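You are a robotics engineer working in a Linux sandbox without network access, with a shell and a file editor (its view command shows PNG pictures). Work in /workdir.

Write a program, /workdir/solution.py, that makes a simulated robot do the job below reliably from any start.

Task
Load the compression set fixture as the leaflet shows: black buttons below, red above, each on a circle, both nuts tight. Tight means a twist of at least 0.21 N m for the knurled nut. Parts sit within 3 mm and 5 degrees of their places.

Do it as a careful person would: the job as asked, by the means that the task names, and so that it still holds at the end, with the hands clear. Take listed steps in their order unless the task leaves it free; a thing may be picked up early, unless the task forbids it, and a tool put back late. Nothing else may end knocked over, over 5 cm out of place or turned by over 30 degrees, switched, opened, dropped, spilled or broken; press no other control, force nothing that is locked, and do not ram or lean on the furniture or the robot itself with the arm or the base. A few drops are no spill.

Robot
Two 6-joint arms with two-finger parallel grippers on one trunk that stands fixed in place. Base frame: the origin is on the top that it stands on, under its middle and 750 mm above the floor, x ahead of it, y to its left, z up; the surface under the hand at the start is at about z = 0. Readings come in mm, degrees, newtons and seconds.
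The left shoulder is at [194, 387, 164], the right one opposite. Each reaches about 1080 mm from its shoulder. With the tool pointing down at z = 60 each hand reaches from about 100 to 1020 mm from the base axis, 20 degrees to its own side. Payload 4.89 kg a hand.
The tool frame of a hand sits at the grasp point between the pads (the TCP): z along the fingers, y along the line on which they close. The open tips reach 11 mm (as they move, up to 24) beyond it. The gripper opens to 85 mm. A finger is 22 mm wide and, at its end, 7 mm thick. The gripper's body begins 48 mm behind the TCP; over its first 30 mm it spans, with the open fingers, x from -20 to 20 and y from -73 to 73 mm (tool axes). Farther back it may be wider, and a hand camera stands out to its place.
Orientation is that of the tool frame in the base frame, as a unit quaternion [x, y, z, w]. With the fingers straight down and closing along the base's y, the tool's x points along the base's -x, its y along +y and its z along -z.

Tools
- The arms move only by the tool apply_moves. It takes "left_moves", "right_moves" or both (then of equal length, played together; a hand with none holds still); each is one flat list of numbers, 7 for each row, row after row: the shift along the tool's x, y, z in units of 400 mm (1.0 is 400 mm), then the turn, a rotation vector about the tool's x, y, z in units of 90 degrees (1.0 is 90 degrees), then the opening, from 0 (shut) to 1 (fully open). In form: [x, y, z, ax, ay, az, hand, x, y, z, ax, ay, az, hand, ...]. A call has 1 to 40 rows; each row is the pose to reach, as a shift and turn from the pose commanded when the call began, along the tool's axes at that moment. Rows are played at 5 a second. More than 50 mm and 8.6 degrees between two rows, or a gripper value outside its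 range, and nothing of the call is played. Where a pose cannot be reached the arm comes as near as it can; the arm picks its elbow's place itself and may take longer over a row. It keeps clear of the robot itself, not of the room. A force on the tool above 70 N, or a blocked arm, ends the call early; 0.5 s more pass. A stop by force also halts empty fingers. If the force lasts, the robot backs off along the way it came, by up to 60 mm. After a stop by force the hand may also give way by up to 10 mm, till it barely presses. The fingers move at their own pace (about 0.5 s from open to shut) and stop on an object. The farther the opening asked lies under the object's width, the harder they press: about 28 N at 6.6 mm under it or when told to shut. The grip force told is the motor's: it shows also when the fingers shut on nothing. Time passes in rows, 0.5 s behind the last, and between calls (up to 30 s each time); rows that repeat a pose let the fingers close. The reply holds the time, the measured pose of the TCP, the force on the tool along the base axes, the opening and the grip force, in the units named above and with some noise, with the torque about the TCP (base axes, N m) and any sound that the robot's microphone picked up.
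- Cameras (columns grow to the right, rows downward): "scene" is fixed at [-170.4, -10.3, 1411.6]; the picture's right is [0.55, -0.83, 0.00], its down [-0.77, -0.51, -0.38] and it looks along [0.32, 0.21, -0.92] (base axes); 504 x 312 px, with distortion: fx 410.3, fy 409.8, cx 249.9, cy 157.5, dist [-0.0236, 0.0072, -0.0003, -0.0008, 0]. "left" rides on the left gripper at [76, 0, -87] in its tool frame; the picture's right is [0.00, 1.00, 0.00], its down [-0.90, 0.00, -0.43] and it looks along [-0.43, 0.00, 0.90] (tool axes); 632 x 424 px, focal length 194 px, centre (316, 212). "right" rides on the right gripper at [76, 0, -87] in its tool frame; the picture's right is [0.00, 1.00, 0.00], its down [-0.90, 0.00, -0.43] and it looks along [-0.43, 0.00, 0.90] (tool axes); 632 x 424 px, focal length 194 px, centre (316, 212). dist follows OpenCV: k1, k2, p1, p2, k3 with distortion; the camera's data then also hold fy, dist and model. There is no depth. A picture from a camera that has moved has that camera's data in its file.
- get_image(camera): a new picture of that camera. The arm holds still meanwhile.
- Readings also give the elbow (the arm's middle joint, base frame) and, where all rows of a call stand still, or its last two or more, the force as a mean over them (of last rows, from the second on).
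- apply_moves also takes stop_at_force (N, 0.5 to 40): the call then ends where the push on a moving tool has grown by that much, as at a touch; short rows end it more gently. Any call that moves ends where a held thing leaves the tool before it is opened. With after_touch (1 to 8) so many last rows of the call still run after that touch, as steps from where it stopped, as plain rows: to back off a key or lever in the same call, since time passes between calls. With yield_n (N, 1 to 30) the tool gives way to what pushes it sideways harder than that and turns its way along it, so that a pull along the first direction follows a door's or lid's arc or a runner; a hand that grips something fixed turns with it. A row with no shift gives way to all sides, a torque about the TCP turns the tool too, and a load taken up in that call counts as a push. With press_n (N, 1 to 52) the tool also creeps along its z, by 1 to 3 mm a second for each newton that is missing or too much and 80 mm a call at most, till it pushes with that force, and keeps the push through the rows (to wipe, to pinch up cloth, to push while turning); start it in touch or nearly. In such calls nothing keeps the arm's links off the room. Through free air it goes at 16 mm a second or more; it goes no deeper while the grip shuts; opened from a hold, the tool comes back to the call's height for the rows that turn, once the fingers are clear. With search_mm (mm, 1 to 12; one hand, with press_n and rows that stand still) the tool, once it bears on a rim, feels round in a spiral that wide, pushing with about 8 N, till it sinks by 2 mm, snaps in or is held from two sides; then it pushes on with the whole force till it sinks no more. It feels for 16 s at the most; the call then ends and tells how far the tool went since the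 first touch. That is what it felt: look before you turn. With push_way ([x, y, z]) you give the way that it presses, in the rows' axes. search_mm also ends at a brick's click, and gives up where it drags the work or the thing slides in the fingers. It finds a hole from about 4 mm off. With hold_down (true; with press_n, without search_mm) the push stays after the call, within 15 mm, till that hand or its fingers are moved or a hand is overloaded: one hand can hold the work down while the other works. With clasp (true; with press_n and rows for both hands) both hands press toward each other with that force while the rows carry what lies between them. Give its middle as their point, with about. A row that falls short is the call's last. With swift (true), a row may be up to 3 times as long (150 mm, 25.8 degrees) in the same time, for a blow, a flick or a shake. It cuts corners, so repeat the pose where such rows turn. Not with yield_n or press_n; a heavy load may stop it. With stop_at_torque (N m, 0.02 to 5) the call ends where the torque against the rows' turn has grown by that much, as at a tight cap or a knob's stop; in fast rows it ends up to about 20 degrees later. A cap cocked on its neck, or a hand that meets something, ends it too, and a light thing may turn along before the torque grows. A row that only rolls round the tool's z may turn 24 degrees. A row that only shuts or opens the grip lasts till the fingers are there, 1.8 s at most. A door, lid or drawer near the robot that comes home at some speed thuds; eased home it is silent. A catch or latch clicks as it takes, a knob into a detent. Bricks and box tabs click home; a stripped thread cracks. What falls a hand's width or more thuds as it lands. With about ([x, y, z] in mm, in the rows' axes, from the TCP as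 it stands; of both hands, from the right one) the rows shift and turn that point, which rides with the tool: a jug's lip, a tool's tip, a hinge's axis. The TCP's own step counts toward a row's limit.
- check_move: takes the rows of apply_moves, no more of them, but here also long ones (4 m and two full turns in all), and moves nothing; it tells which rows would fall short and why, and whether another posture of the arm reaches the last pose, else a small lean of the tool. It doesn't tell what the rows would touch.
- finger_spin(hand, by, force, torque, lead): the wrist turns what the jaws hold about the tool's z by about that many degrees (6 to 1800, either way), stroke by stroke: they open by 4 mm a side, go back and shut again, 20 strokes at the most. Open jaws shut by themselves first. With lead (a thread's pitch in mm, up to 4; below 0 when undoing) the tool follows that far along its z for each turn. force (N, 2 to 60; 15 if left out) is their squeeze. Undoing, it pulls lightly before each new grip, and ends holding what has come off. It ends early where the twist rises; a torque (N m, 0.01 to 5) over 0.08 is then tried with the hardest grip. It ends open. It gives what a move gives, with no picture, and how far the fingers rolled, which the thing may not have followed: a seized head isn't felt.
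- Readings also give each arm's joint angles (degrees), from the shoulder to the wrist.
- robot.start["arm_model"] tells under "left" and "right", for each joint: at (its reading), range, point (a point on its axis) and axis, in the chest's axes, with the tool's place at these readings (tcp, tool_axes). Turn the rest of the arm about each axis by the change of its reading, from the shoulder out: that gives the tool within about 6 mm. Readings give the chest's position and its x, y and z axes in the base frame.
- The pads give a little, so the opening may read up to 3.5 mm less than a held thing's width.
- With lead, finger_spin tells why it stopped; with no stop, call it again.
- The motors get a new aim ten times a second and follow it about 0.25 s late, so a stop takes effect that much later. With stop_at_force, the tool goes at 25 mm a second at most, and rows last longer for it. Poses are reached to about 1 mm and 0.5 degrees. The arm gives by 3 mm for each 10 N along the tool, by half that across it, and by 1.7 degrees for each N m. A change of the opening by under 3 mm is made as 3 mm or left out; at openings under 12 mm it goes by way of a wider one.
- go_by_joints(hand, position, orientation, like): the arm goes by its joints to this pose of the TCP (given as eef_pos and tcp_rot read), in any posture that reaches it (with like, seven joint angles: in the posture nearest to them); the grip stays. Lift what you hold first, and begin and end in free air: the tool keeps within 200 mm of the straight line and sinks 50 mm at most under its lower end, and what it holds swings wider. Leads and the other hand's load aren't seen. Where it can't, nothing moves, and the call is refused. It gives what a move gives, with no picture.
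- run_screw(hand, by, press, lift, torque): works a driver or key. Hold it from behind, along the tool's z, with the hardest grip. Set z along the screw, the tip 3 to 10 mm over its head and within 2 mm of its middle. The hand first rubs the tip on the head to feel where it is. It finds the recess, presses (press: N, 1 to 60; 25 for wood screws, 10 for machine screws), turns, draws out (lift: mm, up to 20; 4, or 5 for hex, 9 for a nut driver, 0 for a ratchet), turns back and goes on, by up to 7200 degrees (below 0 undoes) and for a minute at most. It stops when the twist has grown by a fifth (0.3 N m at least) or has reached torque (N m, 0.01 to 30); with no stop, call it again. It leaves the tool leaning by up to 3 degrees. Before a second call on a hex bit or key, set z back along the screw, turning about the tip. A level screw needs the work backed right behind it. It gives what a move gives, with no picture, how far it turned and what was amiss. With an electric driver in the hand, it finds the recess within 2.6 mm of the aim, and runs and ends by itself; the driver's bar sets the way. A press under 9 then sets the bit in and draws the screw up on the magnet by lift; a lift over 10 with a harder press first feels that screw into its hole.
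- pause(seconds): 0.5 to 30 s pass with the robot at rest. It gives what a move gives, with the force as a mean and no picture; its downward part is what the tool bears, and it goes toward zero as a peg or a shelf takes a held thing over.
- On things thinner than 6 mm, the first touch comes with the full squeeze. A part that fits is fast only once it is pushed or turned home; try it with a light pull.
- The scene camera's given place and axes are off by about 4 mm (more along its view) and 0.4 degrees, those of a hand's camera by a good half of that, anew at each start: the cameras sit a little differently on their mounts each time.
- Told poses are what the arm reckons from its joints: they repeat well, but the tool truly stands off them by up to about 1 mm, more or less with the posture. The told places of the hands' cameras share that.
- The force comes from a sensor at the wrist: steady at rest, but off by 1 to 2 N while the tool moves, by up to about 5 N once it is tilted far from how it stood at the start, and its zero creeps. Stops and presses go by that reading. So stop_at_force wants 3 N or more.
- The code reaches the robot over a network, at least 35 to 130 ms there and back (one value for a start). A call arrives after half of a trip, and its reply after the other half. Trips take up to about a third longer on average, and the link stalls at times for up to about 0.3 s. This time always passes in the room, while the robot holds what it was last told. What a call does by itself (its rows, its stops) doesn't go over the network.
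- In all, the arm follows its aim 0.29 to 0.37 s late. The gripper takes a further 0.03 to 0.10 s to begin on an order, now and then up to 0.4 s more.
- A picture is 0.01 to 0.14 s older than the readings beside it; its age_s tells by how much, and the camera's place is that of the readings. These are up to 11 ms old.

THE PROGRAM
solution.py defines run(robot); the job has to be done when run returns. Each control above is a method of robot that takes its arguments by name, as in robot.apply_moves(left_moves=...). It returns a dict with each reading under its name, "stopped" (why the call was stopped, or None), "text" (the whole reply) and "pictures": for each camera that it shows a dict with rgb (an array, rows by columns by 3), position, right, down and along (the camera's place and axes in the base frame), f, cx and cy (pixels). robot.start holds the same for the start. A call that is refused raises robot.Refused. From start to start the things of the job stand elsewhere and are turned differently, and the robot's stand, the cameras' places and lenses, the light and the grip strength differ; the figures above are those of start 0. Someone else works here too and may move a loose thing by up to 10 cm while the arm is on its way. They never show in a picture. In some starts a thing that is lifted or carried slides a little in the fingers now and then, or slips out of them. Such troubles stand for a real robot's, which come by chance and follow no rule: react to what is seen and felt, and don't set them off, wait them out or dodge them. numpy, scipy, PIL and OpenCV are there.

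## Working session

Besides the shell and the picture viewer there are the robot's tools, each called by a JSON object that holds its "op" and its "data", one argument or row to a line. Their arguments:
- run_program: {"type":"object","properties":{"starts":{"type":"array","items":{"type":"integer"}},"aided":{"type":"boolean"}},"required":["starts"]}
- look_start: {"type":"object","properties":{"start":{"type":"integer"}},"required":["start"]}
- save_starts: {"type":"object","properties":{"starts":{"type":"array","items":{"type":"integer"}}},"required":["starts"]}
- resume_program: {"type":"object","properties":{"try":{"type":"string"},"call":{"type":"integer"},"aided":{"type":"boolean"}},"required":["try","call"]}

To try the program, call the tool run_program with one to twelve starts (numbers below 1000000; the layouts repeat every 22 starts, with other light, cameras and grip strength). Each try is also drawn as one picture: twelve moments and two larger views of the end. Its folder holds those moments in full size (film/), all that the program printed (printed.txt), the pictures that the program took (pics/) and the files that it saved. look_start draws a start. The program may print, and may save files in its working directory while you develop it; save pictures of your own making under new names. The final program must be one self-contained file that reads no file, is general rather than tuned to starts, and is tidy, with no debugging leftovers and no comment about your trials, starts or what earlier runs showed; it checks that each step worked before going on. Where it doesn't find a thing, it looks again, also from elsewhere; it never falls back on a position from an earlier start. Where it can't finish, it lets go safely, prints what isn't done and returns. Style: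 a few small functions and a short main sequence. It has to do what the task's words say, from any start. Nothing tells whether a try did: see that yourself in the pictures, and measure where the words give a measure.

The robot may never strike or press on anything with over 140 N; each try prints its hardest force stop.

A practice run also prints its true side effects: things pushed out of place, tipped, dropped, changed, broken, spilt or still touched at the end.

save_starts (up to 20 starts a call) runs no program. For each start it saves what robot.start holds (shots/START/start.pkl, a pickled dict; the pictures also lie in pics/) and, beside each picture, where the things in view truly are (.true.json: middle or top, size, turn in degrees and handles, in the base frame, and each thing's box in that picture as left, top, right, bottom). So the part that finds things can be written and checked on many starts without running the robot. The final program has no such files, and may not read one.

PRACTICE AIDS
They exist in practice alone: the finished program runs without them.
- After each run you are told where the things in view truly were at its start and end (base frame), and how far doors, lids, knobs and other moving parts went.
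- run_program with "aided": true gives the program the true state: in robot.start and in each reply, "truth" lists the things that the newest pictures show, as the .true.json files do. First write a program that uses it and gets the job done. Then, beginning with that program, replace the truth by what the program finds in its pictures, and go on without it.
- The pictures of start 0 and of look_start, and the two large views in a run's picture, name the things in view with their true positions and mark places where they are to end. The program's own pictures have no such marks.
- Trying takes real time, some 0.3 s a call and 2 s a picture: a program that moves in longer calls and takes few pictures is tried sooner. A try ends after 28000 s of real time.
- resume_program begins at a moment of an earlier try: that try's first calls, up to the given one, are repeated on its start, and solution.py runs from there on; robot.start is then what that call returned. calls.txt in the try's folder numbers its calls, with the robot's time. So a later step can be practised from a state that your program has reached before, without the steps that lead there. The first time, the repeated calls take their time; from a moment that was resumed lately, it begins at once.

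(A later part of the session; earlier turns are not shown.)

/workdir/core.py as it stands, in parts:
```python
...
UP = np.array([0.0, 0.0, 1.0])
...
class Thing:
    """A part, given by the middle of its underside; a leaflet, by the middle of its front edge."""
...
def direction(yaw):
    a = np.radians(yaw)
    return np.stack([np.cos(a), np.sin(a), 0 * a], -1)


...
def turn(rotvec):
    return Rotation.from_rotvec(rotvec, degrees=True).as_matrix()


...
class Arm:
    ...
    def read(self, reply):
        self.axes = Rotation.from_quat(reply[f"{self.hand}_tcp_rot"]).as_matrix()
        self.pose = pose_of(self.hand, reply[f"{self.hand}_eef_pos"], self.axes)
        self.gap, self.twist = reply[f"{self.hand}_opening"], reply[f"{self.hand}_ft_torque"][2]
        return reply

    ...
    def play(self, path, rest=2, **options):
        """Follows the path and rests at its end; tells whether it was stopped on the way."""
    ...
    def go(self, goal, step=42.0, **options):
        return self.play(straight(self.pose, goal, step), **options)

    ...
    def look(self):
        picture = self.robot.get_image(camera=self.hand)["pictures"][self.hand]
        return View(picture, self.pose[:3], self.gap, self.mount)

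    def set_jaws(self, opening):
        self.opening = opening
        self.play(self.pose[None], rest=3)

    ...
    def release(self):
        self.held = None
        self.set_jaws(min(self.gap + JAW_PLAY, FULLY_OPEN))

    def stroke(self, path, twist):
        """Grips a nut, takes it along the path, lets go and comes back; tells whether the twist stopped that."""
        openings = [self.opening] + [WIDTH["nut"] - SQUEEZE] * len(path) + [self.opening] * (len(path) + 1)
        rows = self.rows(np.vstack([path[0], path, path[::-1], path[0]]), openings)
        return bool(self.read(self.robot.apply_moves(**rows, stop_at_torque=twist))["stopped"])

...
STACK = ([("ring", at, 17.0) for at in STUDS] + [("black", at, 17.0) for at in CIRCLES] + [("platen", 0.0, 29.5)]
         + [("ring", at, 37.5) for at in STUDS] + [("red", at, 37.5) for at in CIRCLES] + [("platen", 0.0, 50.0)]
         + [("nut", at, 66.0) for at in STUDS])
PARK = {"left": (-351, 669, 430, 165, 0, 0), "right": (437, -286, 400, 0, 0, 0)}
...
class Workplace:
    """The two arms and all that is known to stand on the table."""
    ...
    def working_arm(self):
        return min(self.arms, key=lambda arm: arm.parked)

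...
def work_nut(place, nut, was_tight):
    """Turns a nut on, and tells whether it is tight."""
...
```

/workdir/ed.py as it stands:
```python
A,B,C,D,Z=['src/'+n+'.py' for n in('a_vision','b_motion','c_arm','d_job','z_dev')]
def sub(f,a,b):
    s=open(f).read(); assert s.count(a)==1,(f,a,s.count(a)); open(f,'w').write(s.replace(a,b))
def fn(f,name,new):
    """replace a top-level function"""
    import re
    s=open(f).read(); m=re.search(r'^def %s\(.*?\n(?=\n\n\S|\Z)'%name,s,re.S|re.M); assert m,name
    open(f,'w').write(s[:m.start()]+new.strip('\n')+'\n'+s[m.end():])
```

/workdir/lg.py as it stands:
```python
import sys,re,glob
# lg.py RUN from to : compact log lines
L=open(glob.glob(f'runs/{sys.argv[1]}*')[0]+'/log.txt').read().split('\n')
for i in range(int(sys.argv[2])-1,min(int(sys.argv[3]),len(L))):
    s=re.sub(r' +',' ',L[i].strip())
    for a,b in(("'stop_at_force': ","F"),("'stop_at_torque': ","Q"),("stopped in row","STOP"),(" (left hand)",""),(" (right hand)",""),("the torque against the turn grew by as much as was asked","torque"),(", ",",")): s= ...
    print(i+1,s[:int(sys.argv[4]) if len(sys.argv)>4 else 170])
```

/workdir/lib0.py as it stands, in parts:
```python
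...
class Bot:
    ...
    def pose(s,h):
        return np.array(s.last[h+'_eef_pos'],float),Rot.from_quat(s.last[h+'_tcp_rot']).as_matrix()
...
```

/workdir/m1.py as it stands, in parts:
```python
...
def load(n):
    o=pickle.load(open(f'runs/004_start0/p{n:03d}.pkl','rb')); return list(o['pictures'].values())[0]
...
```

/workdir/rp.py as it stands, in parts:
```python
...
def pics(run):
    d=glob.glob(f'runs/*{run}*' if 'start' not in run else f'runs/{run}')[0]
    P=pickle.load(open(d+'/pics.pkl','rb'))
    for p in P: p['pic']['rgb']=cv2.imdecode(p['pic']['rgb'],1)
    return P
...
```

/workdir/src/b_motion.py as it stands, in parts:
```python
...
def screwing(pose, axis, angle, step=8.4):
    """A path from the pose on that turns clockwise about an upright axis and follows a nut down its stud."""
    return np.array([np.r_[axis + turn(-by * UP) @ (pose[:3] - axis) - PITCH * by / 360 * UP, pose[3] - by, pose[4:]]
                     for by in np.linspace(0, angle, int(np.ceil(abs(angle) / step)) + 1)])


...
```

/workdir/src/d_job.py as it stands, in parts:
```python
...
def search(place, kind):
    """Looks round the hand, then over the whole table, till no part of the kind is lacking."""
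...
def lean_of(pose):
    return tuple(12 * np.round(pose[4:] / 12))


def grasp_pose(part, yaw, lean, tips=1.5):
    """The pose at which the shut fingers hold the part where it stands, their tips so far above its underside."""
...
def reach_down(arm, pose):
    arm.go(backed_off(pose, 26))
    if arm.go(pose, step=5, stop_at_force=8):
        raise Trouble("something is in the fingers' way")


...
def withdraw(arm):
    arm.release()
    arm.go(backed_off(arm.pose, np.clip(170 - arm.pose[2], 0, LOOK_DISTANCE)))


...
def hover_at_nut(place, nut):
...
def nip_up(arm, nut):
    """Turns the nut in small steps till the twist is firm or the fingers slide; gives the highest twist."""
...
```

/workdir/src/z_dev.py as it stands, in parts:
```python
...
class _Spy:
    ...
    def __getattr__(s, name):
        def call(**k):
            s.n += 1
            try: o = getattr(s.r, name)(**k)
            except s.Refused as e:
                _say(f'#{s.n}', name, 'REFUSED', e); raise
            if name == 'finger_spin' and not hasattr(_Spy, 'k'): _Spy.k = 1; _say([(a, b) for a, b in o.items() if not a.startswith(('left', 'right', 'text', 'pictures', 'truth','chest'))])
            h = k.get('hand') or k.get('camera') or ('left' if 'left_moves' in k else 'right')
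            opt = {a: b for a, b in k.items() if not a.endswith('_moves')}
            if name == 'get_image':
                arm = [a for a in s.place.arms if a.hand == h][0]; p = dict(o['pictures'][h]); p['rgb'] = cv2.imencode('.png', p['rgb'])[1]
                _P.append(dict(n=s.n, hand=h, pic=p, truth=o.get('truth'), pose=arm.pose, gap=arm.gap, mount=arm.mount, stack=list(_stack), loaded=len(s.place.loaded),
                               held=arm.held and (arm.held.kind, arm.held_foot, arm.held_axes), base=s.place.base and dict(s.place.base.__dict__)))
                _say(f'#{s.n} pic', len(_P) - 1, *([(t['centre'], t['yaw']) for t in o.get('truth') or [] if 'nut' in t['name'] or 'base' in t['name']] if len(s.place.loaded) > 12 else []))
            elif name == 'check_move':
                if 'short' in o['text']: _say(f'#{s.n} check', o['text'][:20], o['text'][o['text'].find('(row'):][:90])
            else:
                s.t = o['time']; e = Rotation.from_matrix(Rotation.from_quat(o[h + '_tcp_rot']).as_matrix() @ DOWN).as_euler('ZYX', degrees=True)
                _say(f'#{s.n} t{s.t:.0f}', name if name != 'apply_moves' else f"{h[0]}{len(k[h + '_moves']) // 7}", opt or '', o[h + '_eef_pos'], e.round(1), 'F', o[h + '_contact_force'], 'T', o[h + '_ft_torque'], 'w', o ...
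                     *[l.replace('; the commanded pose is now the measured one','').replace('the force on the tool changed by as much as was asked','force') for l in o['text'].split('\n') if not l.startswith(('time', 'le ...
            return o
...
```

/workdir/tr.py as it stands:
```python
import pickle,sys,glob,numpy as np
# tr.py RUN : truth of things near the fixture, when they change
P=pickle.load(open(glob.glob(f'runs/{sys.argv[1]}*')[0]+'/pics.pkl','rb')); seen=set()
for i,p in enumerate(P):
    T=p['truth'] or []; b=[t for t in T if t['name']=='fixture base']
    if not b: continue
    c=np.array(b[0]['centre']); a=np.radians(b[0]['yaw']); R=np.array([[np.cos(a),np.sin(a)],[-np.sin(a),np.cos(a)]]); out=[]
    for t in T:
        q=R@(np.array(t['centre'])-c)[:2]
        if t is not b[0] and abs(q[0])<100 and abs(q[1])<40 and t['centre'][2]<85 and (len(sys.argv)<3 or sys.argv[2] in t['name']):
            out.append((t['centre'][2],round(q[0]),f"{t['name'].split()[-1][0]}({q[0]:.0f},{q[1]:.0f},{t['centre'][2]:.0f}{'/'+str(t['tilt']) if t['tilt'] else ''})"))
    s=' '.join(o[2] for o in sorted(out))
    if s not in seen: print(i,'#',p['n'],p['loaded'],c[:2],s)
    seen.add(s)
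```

```bash
cd /workdir; cat > tn.py <<'E'
import pickle,sys,glob,re,numpy as np
# tn.py RUN : tightening phase, truth per picture and twists per visit
d=glob.glob(f'runs/{sys.argv[1]}*')[0]; P=pickle.load(open(d+'/pics.pkl','rb')); L=open(d+'/log.txt').read().split('\n'); on=False; nip=False; t=0
for l in L:
    s=l.strip(); on=on or s.startswith('> work_nut')
    if not on: continue
    m=re.match(r'#\d+ t(\d+)',s)
    if m: t=int(m[1])
    m=re.match(r'#(\d+) pic (\d+)',s)
    if m:
        p=P[int(m[2])]; T=p['truth'] or []; b=[x for x in T if x['name']=='fixture base']
        if not b: continue
        c=np.array(b[0]['centre']); a=np.radians(b[0]['yaw']); R=np.array([[np.cos(a),np.sin(a)],[-np.sin(a),np.cos(a)]]); o=[]
        for x in T:
            q=R@(np.array(x['centre'])-c)[:2]; k=x['name'].split()[-1][0]
            if k in 'bn' and x is not b[0] and abs(q[0])<100 and abs(q[1])<40: o.append((k,x['centre'][2]>33,round(q[0]),f"{q[0]:.0f},{q[1]:.0f}" if k=='b' else f"n{x['centre'][2]:.0f}@{x['yaw']:.0f}"))
        side=R@(p['pose'][:2]-c[:2])
        print(f"\n#{m[1]} t{t} {p['hand'][0]}{'+' if side[0]>0 else '-'}",' '.join(x[3] for x in sorted(o)),end=' | ')
    if s.startswith('> nip_up'): nip=True
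    if s.startswith('< nip_up'): nip=False
    if "stop_at_torque" in s: print('Q' if 'torque grew' in s else 's',end='')
    m=re.search(r'T \[\S+ \S+ (\S+)\]',s)
    if nip and m: print(f" {round(float(m[1])*100)}",end='')
print()
E
for r in 52 25 45 29; do python3 tn.py 018_start$r; done
```

```text
#469 t685 r- -39,-0 0,0 40,1 -39,-0 0,0 40,-0 n75@-138 n74@58 | sssssssssss -2 2 4 1 4 3 4 3 5 3 5
#503 t813 r+ -39,-0 0,0 40,1 -39,-1 0,0 40,-0 n68@21 n74@58 | ssssQ 0 2 3 3 4 4 4 6 2 4 4
#532 t888 r- -39,-0 0,0 40,-0 -39,-1 -0,-1 40,-1 n68@21 n71@27 | s -3 1 -2 -1 3 1 1 0 3 2 1
#556 t924 r+ -39,-0 0,0 40,-0 -39,-1 -0,-1 40,-1 n68@-153 n71@27 | sssssss 0 3 2 3 2 1 2 2 1 3 4
#586 t1016 r- -39,-0 0,1 40,1 -39,-0 0,0 40,-0 n68@-153 n67@57 | s 1 2 2 2 2 3 0 3 0 -1 4
#610 t1055 r+ -39,-0 0,0 40,1 -39,-0 0,0 40,-0 n67@30 n67@57 | s 0 9 8 18 24 11 16 27 21 10 12
#634 t1091 r- -39,-0 0,1 40,-0 -35,-2 1,-0 40,-0 n67@32 n66@-63 | s 5 27 2 12 6 0 -6 -9 7 9 9
#658 t1128 r+ -41,1 0,1 40,-1 -32,-4 8,-3 40,-0 n67@-32 n66@-59 |  -1 0 -9 -12 23 22 34 24 24 17 7
#680 t1154 r- -42,2 0,2 40,-0 -26,-5 12,-4 41,1 n67@-13 n66@-61 |  -6 7 -3 5 24 24 24 40

#446 t735 l- -40,0 0,0 40,-1 -40,0 0,0 40,-1 n75@-66 n74@177 | ssssssssssssssss 5 1 -1 3 4 5 1 3 4 5 4
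#485 t882 l+ -40,1 0,0 40,-0 -40,1 0,0 40,-0 n74@178 | sssssssssss -1 4 0 2 5 -2 5 5 4 6 6
#519 t1016 l- -40,1 0,0 40,-1 -40,0 0,0 41,-1 n69@103 n68@6 | s 6 3 4 5 4 5 6 5 4 5 5
#543 t1054 l+ -40,1 0,0 40,-1 -39,0 0,0 41,-1 n68@6 | s 4 3 2 5 5 2 5 6 4 6 5
#567 t1092 l- -40,0 0,0 40,-1 -39,0 0,0 41,-1 n68@-29 n67@-166 | s 0 4 -2 6 0 0 4 0 4 0 7
#591 t1129 l+ -40,0 0,0 40,-1 -39,0 0,0 41,-1 n67@-166 | s 5 2 10 6 12 10 15 15 19 17 22
#615 t1167 l- -40,0 -0,1 40,1 -39,0 -0,1 41,1 n67@-158 n66@18 | s 5 10 8 15 15 15 18 13 17 13 6
#639 t1205 l+ -40,1 0,1 40,-0 -39,1 0,1 41,-0 n66@19 | s 6 33 15 14 16 23 12 1 8 18 37
#663 t1244 l- -40,1 -1,0 40,-0 -39,1 0,1 41,-0 n67@90 n66@16 | s 0 20 29 28 24 18 17 17 17 16 15
#687 t1282 l+ -40,1 0,0 40,-0 -39,1 0,1 41,-0 n66@16 |  2 30 30 29 18 20 15 9 3 17 32
#709 t1310 l- -40,0 -1,-0 40,1 -39,0 -0,1 41,1 n67@39 n66@16 | s 6 23 16 12 10 7 2 3 22 24 25
#733 t1348 l+ -39,0 0,0 40,-0 -39,1 0,1 41,-0 n66@16 |  18 29 16 16 22 13 15 5 1 7 37
#755 t1376 l- -38,-2 0,0 40,1 -39,0 -0,1 41,1 n67@36 n66@16 | s 8 20 18 24 22 10 16 -6 10 2 -1
#779 t1416 l+ -36,-1 0,0 40,-0 -38,1 0,1 41,-0 n66@17 |  27 17 21 -4 4 4 14 -2 -8 16 27
#801 t1443 l- -35,-3 0,0 40,1 -38,1 0,0 41,1 n67@37 n66@17 | s 4 19 28 18 7 19 5 10 11 -4 10
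#825 t1480 l+ -35,-2 -1,0 40,-1 -38,3 0,0 41,-0 n66@17 | s 19 23 17 21 17 10 8 7 -4 1 28
#849 t1518 l- -35,-3 -1,-1 40,-0 -38,3 0,0 41,1 n67@30 n66@17 |  24 12 29 27 15 13 13 14 11 3 -1
#871 t1546 l+ -35,-3 -1,-1 39,-0 -38,4 -1,-0 41,1 n66@17 | s 16 33 22 19 23 10 15 2 0 14 19
#899 t1598 r- -35,-2 -1,-1 39,-0 -38,5 -1,-0 41,-0 n67@30 n66@17 | s -2 14 -3 7 -2 -2 16 24 21 23 17
#923 t1638 r+ -36,-1 -1,-1 39,-0 -38,6 -1,-0 41,1 n67@28 n66@17 |  5 6 3 -1 17 27 25 24 16 6 3

#626 t833 l- -0,-1 41,-0 -40,-1 -0,-1 40,-0 n76@-126 n74@156 | ssssssssQ -8 3 -2 0 -7 -10 -8 -13 -14 -13 -19
#659 t914 l+ -0,-1 41,0 -39,-1 -1,0 41,0 n73@64 n74@155 | sssQ 3 3 2 2 4 4 2 5 7 3 3
#687 t968 l- -0,-1 41,0 -39,-1 -0,-1 41,0 n73@64 n73@-172 | ssQ -6 -2 3 -6 -3 1 -4 -1 -13 -14 -9
#714 t1014 l+ -1,0 40,1 -40,-1 -1,0 40,1 n73@-131 n73@-173 | sssssssssssss 3 0 1 3 3 4 5 3 3 0 -5
#750 t1140 l- 0,0 40,1 -40,-1 -1,0 40,1 n73@-131 n68@-64 | sssssQ 3 3 2 2 3 4 0 -2 0 3 5
#780 t1202 l+ -1,-1 40,1 -40,-1 -1,-1 40,-0 n71@-119 n68@-64 | Q 4 3 6 2 3 1 2 2 -1 3 3
#805 t1234 l- -1,-1 40,-0 -40,-1 -1,-1 40,-0 n71@-119 n67@-99 | sQ 1 6 5 7 6 2 7 9 -4 7 3
#831 t1269 l+ -0,-1 41,0 -40,-2 -0,-1 41,0 n71@154 n67@-98 | s 0 -2 4 1 4 4 1 -4 2 2 3
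#855 t1306 l- -0,-1 41,0 -40,-2 -0,-1 41,0 n71@154 n67@138 | Q 3 11 13 10 11 10 12 8 9 8 6
#880 t1336 l+ 0,0 41,-0 -39,-0 0,0 41,-0 n71@123 n67@138 | Q -1 4 3 3 -1 1 3 2 3 0 2
#905 t1368 l- -0,-1 40,1 -40,-1 -1,-1 40,-0 n71@123 n67@109 | sQ 3 6 5 9 13 16 14 15 17 19 16
#931 t1405 l+ -0,-1 40,1 -40,-1 -1,-1 40,-0 n70@35 n67@109 | s 0 6 6 6 5 7 0 5 6 2 3
#955 t1441 l- -1,0 40,1 -41,1 -1,0 40,1 n70@35 n66@-11 | sssssssQ 1 0 11 6 12 14 6 7 8 9 10
#987 t1508 l+ -1,0 40,1 -43,3 -2,-0 39,1 n69@-18 n66@-11 | s 0 10 9 3 24 11 13 18 8 17 23
#1011 t1548 l- -1,0 41,4 -43,5 -1,-1 40,1 n69@-3 n66@-128 | sssQ 13 15 21 18 15 19 20 19 14 14 19
#1042 t1593 l+ -1,-1 41,4 -43,4 -2,-2 40,-0 n68@-146 n66@-125 | s 33 34 23 20 27 16 15 9 5 19 39
#1066 t1629 l- -1,0 41,5 -43,5 -1,-1 40,1 n68@-142 n66@-128 | ssQ -8 27
#1087 t1659 l+ -1,-1 41,4 -43,4 -2,-2 40,-1 n68@122 n66@-121 |  17 35 24 20 17 4 -2 13 37 33 19
#1109 t1687 l- -1,-1 40,4 -43,4 -2,-2 40,-1 n68@130 n66@-120 |  23 24 26 22 11 28 14 34

#451 t717 r- -39,-1 1,-0 40,1 -40,-0 1,0 40,0 n75@-29 n74@-52 | sssssssssss 2 5 4 4 3 3 4 4 5 4 4
#489 t860 r+ -39,-1 1,-0 40,0 -40,-0 1,-0 40,0 n69@156 n74@-52 | ssssssQ 0 7 6 6 2 6 6 4 4 6 6
#520 t945 r- -39,-1 1,-0 40,0 -40,-0 1,-0 40,0 n69@156 n71@-96 | s 1 5 3 4 4 3 3 4 3 5 4
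#548 t995 r+ -39,-1 1,-0 40,0 -40,-0 1,-0 40,0 n68@-19 n71@-96 | ssssssss 4 6 7 8 7 8 8 7 9 10 7
#579 t1092 r- -38,0 2,0 40,1 -38,0 1,0 40,1 n68@-19 n67@28 | s 1 4 4 4 5 4 4 3 5 4 4
#607 t1141 r+ -38,0 2,0 40,1 -38,0 1,0 40,1 n67@168 n67@28 | Q 2 4 5 3 4 3 7 6 8 8 7
#632 t1177 r- -38,0 2,0 40,1 -38,0 1,0 40,0 n67@168 n67@-65 | s 7 32 24 31 22 18 19 10 10 -6 18
#660 t1227 r+ -38,0 2,-1 41,1 -38,0 1,0 41,-0 n66@25 n67@-65 | Q -8 19 44
#677 t1249 r- -38,0 1,-0 40,1 -38,0 1,0 42,-1 n66@25 n67@-98 |  2 34 35 33 36 41
#698 t1282 r+ -38,0 1,-0 40,0 -38,0 1,0 42,-1 n66@13 n67@-98 |  -7 27 50
```

```bash
cd /workdir; cat exp_nut.py; python3 lg.py 018_start52 905 1015 125; grep -n adjust_camera runs/018_start52/log.txt; grep -n "^ *60[5-9]\|^ *61[01]" runs/018_start52/calls.txt | cut -c1-150; for r in 25 29 45 52; do grep -oE " w (3[0-2])\.[0-9] [0-9]+\.[0-9]" runs/018_start$r/log.txt | awk '$3>8{s+=$3; n++} END{print s/n}'; done
```

```text
def run(robot):
    place = Workplace(robot)
    place.base = Thing("base", np.array([289.76, 245.57, 0]), 90.5); place.loaded = list(STACK)
    place.arms[0].parked = True; place.arms[1].mount = np.array([1.02, 0.91, -1.87, -0.11, 0.04, -0.01])
    place.arms[1].opening = 43
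    look = Arm.look
    def look2(self):
        v = look(self); _say('TRUTH', [(t['centre'], t['yaw']) for t in _P[-1]['truth'] if 'nut' in t['name'] or 'base' in t['name']]); return v
    Arm.look = look2
    tighten(place)
    _say('==== extra')
    nuts = [place.seat(('nut', at, 58.0)) for at in STUDS]
    for nut in nuts + nuts[:1]: work_nut(place, nut, nip_up)
    global TIGHT
    TIGHT = 0.7
    work_nut(place, nuts[0], nip_up); place.arms[1].look()
    stand_back(place)
905 #604 t1047 r3 [63.3,177.1,85.8] [135.5 -0.1 -0.2] F [1.9,3.5,-3.9] T [-0.05,-0.02,-0.01] w 31.3 34.0
906 #605 t1048 r3 [63.4,177.1,85.8] [132.6 -0.1 -0.3] F [1.7,3.7,-4.6] T [-0.03,-0.03,0.04] w 31.3 33.3
907 < nip_up 0.03
908 #606 t1051 r4 [63.3,176.9,84.7] [132.6 -0.1 -0.3] F [-0.5,0.4,0.1] T [-0.05,-0.1,0.01] w 42.4 0.0
909 #607 t1052 r4 [63.6,174.9,167.5] [132.6 -0.3 -0.4] F [-0.6,0.0,-0.4] T [0.0,-0.1,-0.02] w 42.4 0.1
910 < work_nut False
911 > work_nut nut[211.83 210.95 59.12]y-167.1 False
912 > hover right list8
913 #609 t1055 r7 [211.1,211.5,163.9] [147.6 0.1 0.1] F [-0.6,0.0,0.0] T [0.0,-0.12,0.0] w 42.4 0.0
914 < hover [211.83 210.95 84.1 147.87 0. 0. ]
915 #610 pic 88 ([138.0,193.0,34.0],13.0) ([64.0,176.0,67.0],30.0) ([212.0,210.0,67.0],57.0)
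916 > stroke_angle right nut[212.03 209.94 59.12]y-167.1 [212.03 209.94 87.6 147.87 0. 0. ] -> 150
917 #615 t1057 r4 [212.6,210.2,113.5] [148.1 0.1 0.1] F [-0.3,0.2,0.2] T [-0.03,-0.08,-0.01] w 42.4 0.1
918 #616 t1059 r8 {F8} [211.3,209.1,87.5] [148.1 -0.3 -0.4] F [-0.3,0.2,0.9] T [0.0,-0.06,-0.01] w 42.4 0.1
919 > run_down right nut[212.03 209.94 59.12]y-167.1 [212.03 209.94 87.6 147.87 0. 0. ] 150
920 #617 t1069 r40 {Q0.2} [212.4,210.3,87.6] [147.7 0. 0.1] F [-0.2,0.1,0.3] T [-0.02,-0.04,0.01] w 43.2 0.0
921 #618 t1070 r3 [212.4,210.3,87.7] [147.6 0. 0.1] F [-0.3,0.3,-0.1] T [-0.04,-0.07,-0.01] w 43.2 0.0
922 < run_down None
923 > nip_up right nut[212.03 209.94 58.5 ]y-167.1
924 #619 t1072 r4 [212.4,210.1,87.1] [148.1 -0. 0.3] F [0.0,1.8,0.6] T [-0.12,-0.04,0.0] w 31.3 33.6
925 #620 t1073 r3 [212.3,210.1,87.1] [145.1 0.1 0.2] F [-0.2,3.0,0.2] T [-0.26,0.05,0.09] w 30.8 33.2
926 #621 t1074 r3 [212.2,210.2,87.1] [142.1 -0.1 0.1] F [-1.7,-0.9,1.8] T [-0.02,-0.06,0.08] w 30.8 33.3
927 #622 t1076 r3 [212.2,210.2,87.1] [139.1 -0.1 0.3] F [0.0,0.0,0.8] T [0.02,-0.01,0.18] w 31.3 33.2
928 #623 t1077 r3 [212.1,210.2,87.0] [136.2 -0.2 0.4] F [-1.2,-0.4,1.1] T [0.05,-0.26,0.24] w 31.3 33.3
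929 #624 t1078 r3 [212.1,210.0,87.1] [133.3 -0.1 0. ] F [-3.5,2.1,0.7] T [-0.13,0.2,0.11] w 31.3 33.4
930 #625 t1080 r3 [212.7,209.7,86.9] [129.9 -0.2 0.2] F [-1.9,3.6,0.2] T [-0.13,0.1,0.16] w 31.6 34.9
931 #626 t1081 r3 [212.7,209.7,86.9] [127.1 0.4 0.2] F [-0.2,-0.3,0.7] T [-0.18,0.05,0.27] w 31.6 34.7
932 #627 t1082 r3 [212.7,209.8,86.9] [124. -0.3 0.4] F [-2.7,-0.6,1.2] T [0.09,-0.28,0.21] w 31.6 34.9
933 #628 t1083 r3 [212.4,210.1,86.8] [121. 0.4 0.2] F [1.2,0.5,0.9] T [0.0,-0.08,0.1] w 32.1 34.9
934 #629 t1085 r3 [212.4,210.0,86.9] [118.2 -0.4 0.2] F [0.7,2.0,0.3] T [-0.02,-0.04,0.12] w 32.1 35.2
935 < nip_up 0.28
936 #630 t1086 r4 [212.4,210.0,86.9] [117.5 -0.4 0.2] F [-0.3,0.0,0.0] T [0.0,-0.06,-0.02] w 43.2 0.2
937 #631 t1088 r4 [212.3,209.7,167.5] [117.5 -0.4 0.2] F [-0.3,0.6,-0.1] T [-0.08,-0.08,-0.02] w 43.2 0.1
938 < work_nut True
939 > work_nut nut[ 63.71 176.77 57.88]y-167.1 False
940 > hover right list8
941 #633 t1091 r10 [64.4,175.9,162.5] [163.2 0.2 -0.1] F [0.1,0.5,-0.1] T [-0.05,-0.01,0.0] w 43.2 0.1
942 < hover [ 63.71 176.77 82.85 162.87 0. 0. ]
943 #634 pic 89 ([138.0,193.0,34.0],13.0) ([64.0,176.0,67.0],32.0) ([212.0,210.0,66.0],-63.0)
944 > stroke_angle right nut[ 63.65 176.27 57.88]y-167.1 [ 63.65 176.27 86.35 162.87 0. 0. ] -> 150
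945 #639 t1093 r4 [63.1,176.3,112.8] [162.8 0. 0.2] F [-0.2,-0.2,0.6] T [0.04,-0.04,0.01] w 43.2 0.0
946 #640 t1096 r8 {F8} [63.5,176.7,86.3] [162.8 0.1 0.3] F [-0.6,0.4,0.5] T [-0.03,-0.1,0.01] w 43.2 0.0
947 > run_down right nut[ 63.65 176.27 57.88]y-167.1 [ 63.65 176.27 86.35 162.87 0. 0. ] 150
948 #641 t1105 r40 {Q0.2} [63.9,176.1,85.7] [162.9 -0.3 -0.3] F [-0.5,0.2,0.2] T [-0.04,-0.1,0.0] w 43.2 0.1
949 #642 t1106 r3 [63.9,176.2,85.7] [162.9 0.2 -0.1] F [-0.6,0.4,0.0] T [-0.05,-0.11,-0.01] w 43.2 0.1
950 < run_down None
951 > nip_up right nut[ 63.65 176.27 57.5 ]y-167.1
952 #643 t1108 r4 [63.9,175.9,85.8] [163.1 0.1 0.1] F [0.5,1.6,0.2] T [-0.08,0.0,0.05] w 31.6 33.8
953 #644 t1109 r3 [63.8,175.9,85.7] [160.4 0.1 0.1] F [-0.2,1.1,0.5] T [-0.21,0.02,0.27] w 31.6 34.5
954 #645 t1111 r3 [63.9,175.7,85.9] [156.8 0.2 -0.2] F [-0.4,0.6,0.2] T [-0.13,-0.02,0.02] w 32.1 35.0
955 #646 t1113 r3 [64.0,175.7,86.0] [154.2 0.1 0.1] F [-0.6,-1.3,0.0] T [-0.09,-0.05,0.12] w 32.1 34.9
956 #647 t1114 r3 [63.5,175.9,86.1] [151. 0.4 0.2] F [1.5,-2.3,0.3] T [-0.15,-0.08,0.06] w 32.1 34.2
957 #648 t1115 r3 [63.4,176.1,86.2] [148.1 -0.2 0.4] F [-1.7,-3.2,-0.2] T [-0.03,-0.1,0.0] w 31.6 34.2
958 #649 t1117 r3 [63.7,175.8,86.2] [144.8 0.1 -0. ] F [-1.6,-3.4,0.4] T [-0.21,0.05,-0.06] w 31.6 33.8
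959 #650 t1118 r3 [63.6,175.9,86.0] [142.1 0.1 0.1] F [-2.0,-4.8,3.4] T [-0.16,0.01,-0.09] w 31.3 33.0
960 #651 t1119 r3 [63.9,175.8,86.0] [139.5 0.1 0.1] F [-1.0,-5.0,1.9] T [0.04,-0.22,0.07] w 30.8 32.3
961 #652 t1120 r3 [63.8,175.9,85.8] [136.2 0.1 0.1] F [-1.3,-5.6,4.4] T [-0.18,0.1,0.09] w 30.8 32.7
962 #653 t1122 r3 [63.8,175.9,85.7] [133.1 0.3 0.2] F [-1.7,-1.2,2.9] T [-0.22,0.02,0.09] w 30.8 33.0
963 < nip_up 0.28
964 #654 t1124 r4 [63.8,175.7,83.7] [132.6 0.2 -0.3] F [0.1,0.7,0.8] T [-0.09,0.0,0.0] w 42.4 0.1
965 #655 t1126 r4 [64.1,176.0,164.4] [132.6 0.1 -0. ] F [-0.1,0.6,-0.3] T [-0.08,-0.04,0.0] w 42.4 0.1
966 < work_nut True
967 > work_nut nut[212.03 209.94 58.5 ]y-167.1 True
968 > hover right list8
969 #657 t1128 r7 [212.2,209.7,163.1] [147.7 -0.1 -0.3] F [-0.3,0.4,0.4] T [-0.07,-0.08,0.01] w 42.4 0.1
970 < hover [212.03 209.94 83.47 147.87 0. 0. ]
971 #658 pic 90 ([138.0,193.0,34.0],13.0) ([64.0,176.0,67.0],-32.0) ([212.0,210.0,66.0],-59.0)
972 > stroke_angle right nut[212.36 210.15 58.5 ]y-167.1 [212.36 210.15 86.97 147.87 0. 0. ] -> 150
973 #663 t1130 r4 [212.7,210.1,112.6] [148.2 -0.1 0.1] F [-0.6,0.6,0.6] T [-0.09,-0.1,-0.02] w 42.4 0.0
974 #664 t1133 r8 {F8} [212.3,210.4,87.1] [147.7 -0.2 0.3] F [-0.6,0.3,0.7] T [-0.01,-0.11,0.02] w 42.4 0.0
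975 > nip_up right nut[212.36 210.15 58.5 ]y-167.1
976 #665 t1134 r4 [212.1,210.1,87.1] [147.6 -0.2 0.3] F [-0.8,0.2,1.3] T [-0.16,0.0,-0.01] w 32.1 34.2
977 #666 t1136 r3 [212.1,210.2,86.9] [144.7 -0.1 0.4] F [0.9,3.6,0.6] T [-0.28,-0.01,0.0] w 31.6 33.5
978 #667 t1137 r3 [211.9,210.1,86.8] [141.2 -0.1 -0.2] F [-1.3,-0.4,4.2] T [-0.11,-0.02,-0.09] w 31.6 33.0
979 #668 t1138 r3 [212.0,210.3,86.9] [139.1 -0.1 0.4] F [-1.0,-1.0,0.7] T [0.1,-0.19,-0.12] w 31.3 31.9
980 #669 t1140 r3 [212.0,210.1,87.1] [135.7 -0.1 0.4] F [0.6,1.8,0.1] T [-0.2,0.05,0.23] w 31.3 32.1
981 #670 t1141 r3 [211.9,210.2,87.2] [133. -0.1 0.4] F [-0.6,-0.4,2.0] T [0.03,-0.13,0.22] w 31.3 32.1
982 #671 t1142 r3 [211.8,210.2,87.2] [129.3 -0.3 -0. ] F [-0.2,1.1,0.6] T [-0.02,-0.24,0.34] w 31.6 33.1
983 #672 t1144 r3 [212.2,210.1,87.1] [126.6 -0.3 0.5] F [-2.6,0.8,2.5] T [-0.1,0.09,0.24] w 31.6 33.5
984 #673 t1145 r3 [212.1,210.1,87.0] [123.5 0.1 0.4] F [-3.1,-3.9,4.5] T [-0.01,0.0,0.24] w 32.1 33.5
985 #674 t1146 r3 [212.2,210.1,87.0] [120.7 -0.5 0.1] F [-3.0,-1.7,0.1] T [-0.08,-0.06,0.17] w 32.1 34.7
986 #675 t1147 r3 [212.1,210.3,86.9] [117.5 0.2 0.1] F [-3.0,-1.7,0.4] T [0.08,-0.33,0.07] w 32.1 34.7
987 < nip_up 0.32
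988 #676 t1149 r4 [212.6,210.9,87.2] [117.3 0.2 0.3] F [-0.6,0.6,0.1] T [-0.07,-0.12,0.02] w 43.2 0.1
989 #677 t1151 r4 [212.6,211.0,167.0] [117.3 0.2 0.3] F [-0.3,0.6,-0.5] T [-0.09,-0.07,-0.03] w 43.2 0.1
990 < work_nut True
991 > work_nut nut[ 63.65 176.27 57.5 ]y-167.1 True
992 > hover right list8
993 #679 t1154 r10 [64.0,176.2,162.7] [162.9 0. 0. ] F [-0.3,0.4,0.0] T [-0.03,-0.05,0.0] w 43.2 0.1
994 < hover [ 63.65 176.27 82.47 162.87 0. 0. ]
995 #680 pic 91 ([138.0,192.0,34.0],13.0) ([64.0,175.0,67.0],-13.0) ([212.0,209.0,66.0],-61.0)
996 > stroke_angle right nut[ 63.56 176.34 57.5 ]y-167.1 [ 63.56 176.34 85.97 162.87 0. 0. ] -> 150
997 #685 t1156 r4 [63.4,176.9,112.0] [162.9 0. 0. ] F [-0.3,0.8,0.8] T [-0.1,-0.08,0.01] w 43.2 0.0
998 #686 t1158 r8 {F8} [62.9,176.2,85.6] [162.9 0. 0. ] F [-0.8,0.6,0.7] T [-0.07,-0.13,0.01] w 43.2 0.0
999 > nip_up right nut[ 63.56 176.34 57.5 ]y-167.1
1000 #687 t1160 r4 [62.9,176.0,85.8] [162.9 0. 0.2] F [-3.1,-5.0,2.5] T [-0.06,-0.08,-0.06] w 32.1 34.1
1001 #688 t1161 r3 [63.4,175.8,85.8] [159.9 0.1 -0. ] F [-0.6,-3.2,1.4] T [-0.22,-0.04,0.07] w 31.6 33.7
1002 #689 t1162 r3 [62.9,176.1,85.8] [156.7 0.1 -0. ] F [0.2,-3.2,2.0] T [0.05,-0.18,-0.03] w 31.3 33.8
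1003 #690 t1164 r3 [62.7,176.3,85.8] [154.2 -0. 0.4] F [-1.3,1.8,0.0] T [0.26,-0.16,0.05] w 31.3 32.2
1004 #691 t1165 r3 [62.8,176.4,85.8] [150.9 -0.2 0.3] F [0.0,2.2,0.4] T [0.01,-0.11,0.24] w 30.8 31.9
1005 #692 t1166 r3 [62.8,176.5,85.8] [148.1 -0.2 0.2] F [-0.8,-0.2,1.4] T [-0.04,-0.04,0.24] w 31.3 31.3
1006 #693 t1168 r3 [62.9,176.5,85.8] [144.8 0.2 0.2] F [-3.2,1.5,0.2] T [0.17,-0.24,0.24] w 31.3 32.6
1007 #694 t1169 r3 [63.2,176.2,85.8] [142.2 0.1 0.1] F [0.7,3.4,0.4] T [0.19,-0.25,0.4] w 31.3 33.0
1008 < nip_up 0.39
1009 #695 t1170 r4 [63.1,175.7,85.5] [141.1 0.1 0.1] F [-0.9,0.7,0.2] T [-0.09,-0.16,0.01] w 42.9 0.1
1010 #696 t1172 r4 [62.8,175.8,165.2] [141.1 0.1 0.1] F [-0.3,0.2,0.0] T [-0.02,-0.08,0.0] w 42.9 0.0
1011 < work_nut True
1012 > stand_back
1013 #697 t1174 r4 [62.8,175.8,165.2] [141.1 0.1 0.1] F [-0.9,0.2,0.0] T [-0.03,-0.15,-0.02] w 53.7 0.0
1014 #698 t1175 r3 [63.0,175.9,170.2] [141.1 0.1 0.1] F [-0.7,0.2,-0.4] T [-0.01,-0.13,0.0] w 53.7 0.1
1015 > park right
38:  > adjust_camera list6 base[137.5  193.28   0.  ]y-167.1 -> ([0.18 0.14 3.63 0.12 0.12 0.04],base[138.37 194.32   0.  ]y-166.9)
59:  > adjust_camera list6 base[138.37 194.32   0.  ]y-166.9 -> ([ 0.62 -1.58 -1.72  0.17 -0.09 -0.06],base[138.31 194.15   0.  ]y-167.1)
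605:605 1047.9 s apply_moves
606:606 1050.9 s apply_moves
607:607 1052.4 s apply_moves
608:608 1052.8 s check_move
609:609 1054.8 s apply_moves
610:610 1055.0 s get_image
611:611 1055.1 s check_move
20.43
30.1473
31.8004
33.9
```

```bash
cd /workdir
cat > exp_head2.py <<'E'


def rebuild(robot):
    place = Workplace(robot); place.loaded = list(STACK); place.furniture = []
    for arm in place.arms:
        arm.parked = np.abs(arm.pose[:3] - PARK[arm.hand][:3]).max() < 10
    arm = place.working_arm(); arm.opening = 43
    arm.look(); T = _P[-1]['truth']; b = [t for t in T if t['name'] == 'fixture base'][0]
    place.base = Thing("base", np.r_[b['centre'][:2], 0.0], b['yaw'])
    nuts = sorted([Thing("nut", np.r_[t['centre'][:2], t['centre'][2] - 9.0]) for t in T if 'nut' in t['name']], key=lambda n: (n.foot - place.base.foot) @ direction(b['yaw']))
    snap(place, 'start', False)
    return place, nuts


def snap(place, label='', look=True):
    if look: place.working_arm().look()
    T = _P[-1]['truth']; b = [x for x in T if x['name'] == 'fixture base']
    if not b: return print(label, 'base unseen')
    c = np.array(b[0]['centre']); R = turn(b[0]['yaw'] * UP).T; o = []
    for x in T:
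        q = R @ (np.array(x['centre']) - c); k = x['name'].split()[-1][0]
        if k in 'bn' and x is not b[0] and abs(q[0]) < 100 and abs(q[1]) < 40: o.append((k, x['centre'][2] > 33, round(q[0]), f"{q[0]:.0f},{q[1]:.0f}" if k == 'b' else f"n{x['centre'][2]:.0f}@{x['yaw']:.0f}"))
    print(f"t{place.arms[0].robot.t:.0f} {label:10}", ' '.join(x[3] for x in sorted(o)))


def wait(place, n=2, s=30):
    for _ in range(n):
        place.arms[0].robot.pause(seconds=s); snap(place, 'pause')
E
cat > exp_a.py <<'E'


def run(robot):
    place, (minus, plus) = rebuild(robot)
    for nut, was, label in ((plus, False, '+'), (minus, False, '-'), (plus, True, '+'), (minus, True, '-')):
        r = work_nut(place, nut, was); snap(place, f'{label} {r}'); wait(place)
E
cat > xb.sh <<'E'
#!/bin/sh
cd /workdir; cat core.py exp_head2.py exp_$1.py src/z_dev.py > solution.py; python3 -c "import solution"
E
chmod +x xb.sh; ./xb.sh a
```

```text
(no output)
```

{"op": "resume_program", "data": {
  "try": "018_start52",
  "call": 610,
  "aided": true
}}

```text
start 52: the program ran to its end; ended at 1407 s after 102 calls; force stops 0; side effects: none; picture: runs/019_start52/film.png
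truly, at the start (base frame, mm): fixture base middle [138.0, 194.0, 34.0], turned 13.0 degrees; set button middle [448.0, 186.0, 6.0], turned -99.0 degrees; set button middle [235.0, 65.0, 6.0], turned -131.0 degrees; set button middle [114.0, 88.0, 6.0], turned 92.0 degrees; spacer ring middle [425.0, 261.0, 5.0], turned 73.0 degrees; spacer ring middle [147.0, 31.0, 5.0], turned 85.0 degrees; platen middle [205.0, 420.0, 18.0], turned -82.0 degrees; set button middle [311.0, 61.0, 6.0], turned 136.0 degrees; set button middle [583.0, 12.0, 6.0], turned 131.0 degrees; set button middle [224.0, -41.0, 6.0], turned -80.0 degrees; spacer ring middle [451.0, 9.0, 5.0], turned 121.0 degrees; spacer ring middle [352.0, 240.0, 5.0], turned 76.0 degrees; platen middle [300.0, 433.0, 18.0], turned -82.0 degrees; knurled nut middle [409.0, 419.0, 9.0], turned 30.0 degrees; knurled nut middle [348.0, 143.0, 9.0], turned 75.0 degrees; leaflet middle [611.0, 268.0, 133.0], turned -90.0 degrees
truly, at the end (base frame, mm): fixture base middle [138.0, 193.0, 34.0], turned 13.0 degrees; set button middle [138.0, 193.0, 23.0], turned -86.0 degrees; set button middle [177.0, 202.0, 23.0], turned -42.0 degrees; spacer ring middle [212.0, 210.0, 22.0], turned 86.0 degrees; platen middle [138.0, 193.0, 53.0], turned 12.0 degrees; set button middle [177.0, 202.0, 43.0], turned 75.0 degrees; spacer ring middle [213.0, 210.0, 42.0], turned 153.0 degrees; spacer ring middle [64.0, 176.0, 22.0], turned -31.0 degrees; platen middle [138.0, 192.0, 33.0], turned -167.0 degrees; knurled nut middle [64.0, 176.0, 67.0], turned -47.0 degrees; knurled nut middle [212.0, 210.0, 66.0], turned -51.0 degrees; plate rest middle [279.0, 429.0, 7.0], turned -82.0 degrees; outer shell middle [240.0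, -129.0, 12.0], turned -90.0 degrees; inner tube middle [310.0, -129.0, 12.0], turned -90.0 degrees
t1055 start      -39,-0 0,0 40,1 0,0 40,-0 n67@30 n67@57
t1087 + False    -39,-0 0,0 40,-0 -0,-1 40,-0 n67@33 n66@-53
t1118 pause      -39,-0 0,0 40,-0 -0,-1 40,-0 n67@33 n66@-53
t1149 pause      -39,-0 0,0 40,-0 -0,-1 40,-0 n67@33 n66@-53
t1186 - True     -42,2 0,0 40,-0 -0,-1 40,-0 n67@-46 n66@-51
t1217 pause      -42,2 0,0 40,-0 -0,-1 40,-0 n67@-46 n66@-51
t1247 pause      -42,2 0,0 40,-0 -0,-1 40,-0 n67@-46 n66@-51
t1263 + True     -41,3 0,0 40,-0 -0,-1 40,-0 n67@-46 n66@-51
t1294 pause      -41,3 0,0 40,-0 -0,-1 40,-0 n67@-46 n66@-51
t1325 pause      -41,3 0,0 40,-0 -0,-1 40,-0 n67@-46 n66@-51
t1346 - True     -43,5 0,0 40,-0 1,-1 40,-0 n67@-47 n66@-51
t1376 pause      -43,5 0,0 40,-0 1,-1 40,-0 n67@-47 n66@-51
t1407 pause      -43,5 0,0 40,-0 1,-1 40,-0 n67@-47 n66@-51
loaded 14 sim 1407s calls 102 pics 17 real 661s
```

```bash
cd /workdir; python3 - <<'E'
from ed import *
sub(Z,"            h = k.get('hand') or","            if o.get('truth'): s.truth = o['truth']\n            h = k.get('hand') or")
sub('exp_head2.py',"""    if look: place.working_arm().look()
    T = _P[-1]['truth']; b""","""    T = place.arms[0].robot.truth; b""")
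sub('exp_head2.py',"""    arm.look(); T = _P[-1]['truth'];""","""    arm.look(); robot.r.get_image(camera='scene'); arm.set_jaws(43); T = robot.truth;""")
E
cat >> exp_head2.py <<'E'


def at_nut(place, nut):
    arm, pose = hover_at_nut(place, nut); place.tries.clear()
    pose = grasp_pose(nut, pose[3], lean_of(pose), tips=5)
    reach_down(arm, pose)
    return arm, pose
E
cat > exp_b.py <<'E'


def run(robot):
    place, (minus, plus) = rebuild(robot)
    for nut, by in ((plus, 90), (minus, 60)):
        arm, pose = at_nut(place, nut); arm.set_jaws(24)
        arm.play(screwing(arm.pose, nut.foot, by)); snap(place, f'turn {arm.twist}'); arm.release(); arm.go(pose)
        if nut is plus: withdraw(arm)
    arm.set_jaws(24); robot.pause(seconds=30); snap(place, 'hold'); arm.release()
    for _ in range(8): arm.set_jaws(24); arm.release()
    snap(place, 'regrips')
    for _ in range(3): arm.stroke(screwing(pose, nut.foot, 150), 5); snap(place, 'stroke')
    for _ in range(2): t = nip_up(arm, nut); arm.release(); arm.go(pose); snap(place, f'nip {t:.2f}')
    for _ in range(2):
        r = robot.finger_spin(hand=arm.hand, by=150, lead=1.5, torque=0.3); arm.read(r); snap(place, f"spin {r.get('fingers rolled')} {r['stopped']}")
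E
./xb.sh b
```

```text
(no output)
```

{"op": "resume_program", "data": {
  "try": "018_start52",
  "call": 610,
  "aided": true
}}

```text
start 52: the program ran to its end; ended at 1225 s after 57 calls; force stops 0; side effects: none; picture: runs/020_start52/film.png
truly, at the start (base frame, mm): fixture base middle [138.0, 194.0, 34.0], turned 13.0 degrees; set button middle [448.0, 186.0, 6.0], turned -99.0 degrees; set button middle [235.0, 65.0, 6.0], turned -131.0 degrees; set button middle [114.0, 88.0, 6.0], turned 92.0 degrees; spacer ring middle [425.0, 261.0, 5.0], turned 73.0 degrees; spacer ring middle [147.0, 31.0, 5.0], turned 85.0 degrees; platen middle [205.0, 420.0, 18.0], turned -82.0 degrees; set button middle [311.0, 61.0, 6.0], turned 136.0 degrees; set button middle [583.0, 12.0, 6.0], turned 131.0 degrees; set button middle [224.0, -41.0, 6.0], turned -80.0 degrees; spacer ring middle [451.0, 9.0, 5.0], turned 121.0 degrees; spacer ring middle [352.0, 240.0, 5.0], turned 76.0 degrees; platen middle [300.0, 433.0, 18.0], turned -82.0 degrees; knurled nut middle [409.0, 419.0, 9.0], turned 30.0 degrees; knurled nut middle [348.0, 143.0, 9.0], turned 75.0 degrees; leaflet middle [611.0, 268.0, 133.0], turned -90.0 degrees
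truly, at the end (base frame, mm): fixture base middle [138.0, 192.0, 34.0], turned 14.0 degrees; platen middle [138.0, 192.0, 53.0], turned 13.0 degrees; platen middle [138.0, 192.0, 33.0], turned -167.0 degrees; knurled nut middle [64.0, 174.0, 66.0], turned -100.0 degrees; knurled nut middle [212.0, 210.0, 66.0], turned -28.0 degrees; plate rest middle [279.0, 429.0, 7.0], turned -82.0 degrees; outer shell middle [240.0, -129.0, 12.0], turned -90.0 degrees; inner tube middle [310.0, -129.0, 12.0], turned -90.0 degrees; outer shell middle [240.0, -197.0, 12.0], turned -90.0 degrees
t1057 start      n67@30 n67@57
t1066 turn 0.0   n67@30 n66@-33
t1085 turn 0.1   n67@-29 n66@-29
t1122 hold       n67@-29 n66@-29
t1153 regrips    n67@-29 n66@-28
t1162 stroke     n66@-95 n66@-28
t1171 stroke     n66@-95 n66@-28
t1180 stroke     n66@-97 n66@-28
t1190 nip 0.50   n66@-98 n66@-28
t1201 nip 0.49   n66@-99 n66@-28
t1213 spin 0.0 the twist at the wrist rose to the torque asked for n66@-99 n66@-28
t1225 spin 0.0 the twist at the wrist rose to the torque asked for n66@-100 n66@-28
loaded 14 sim 1225s calls 56 pics 1 real 656s
```

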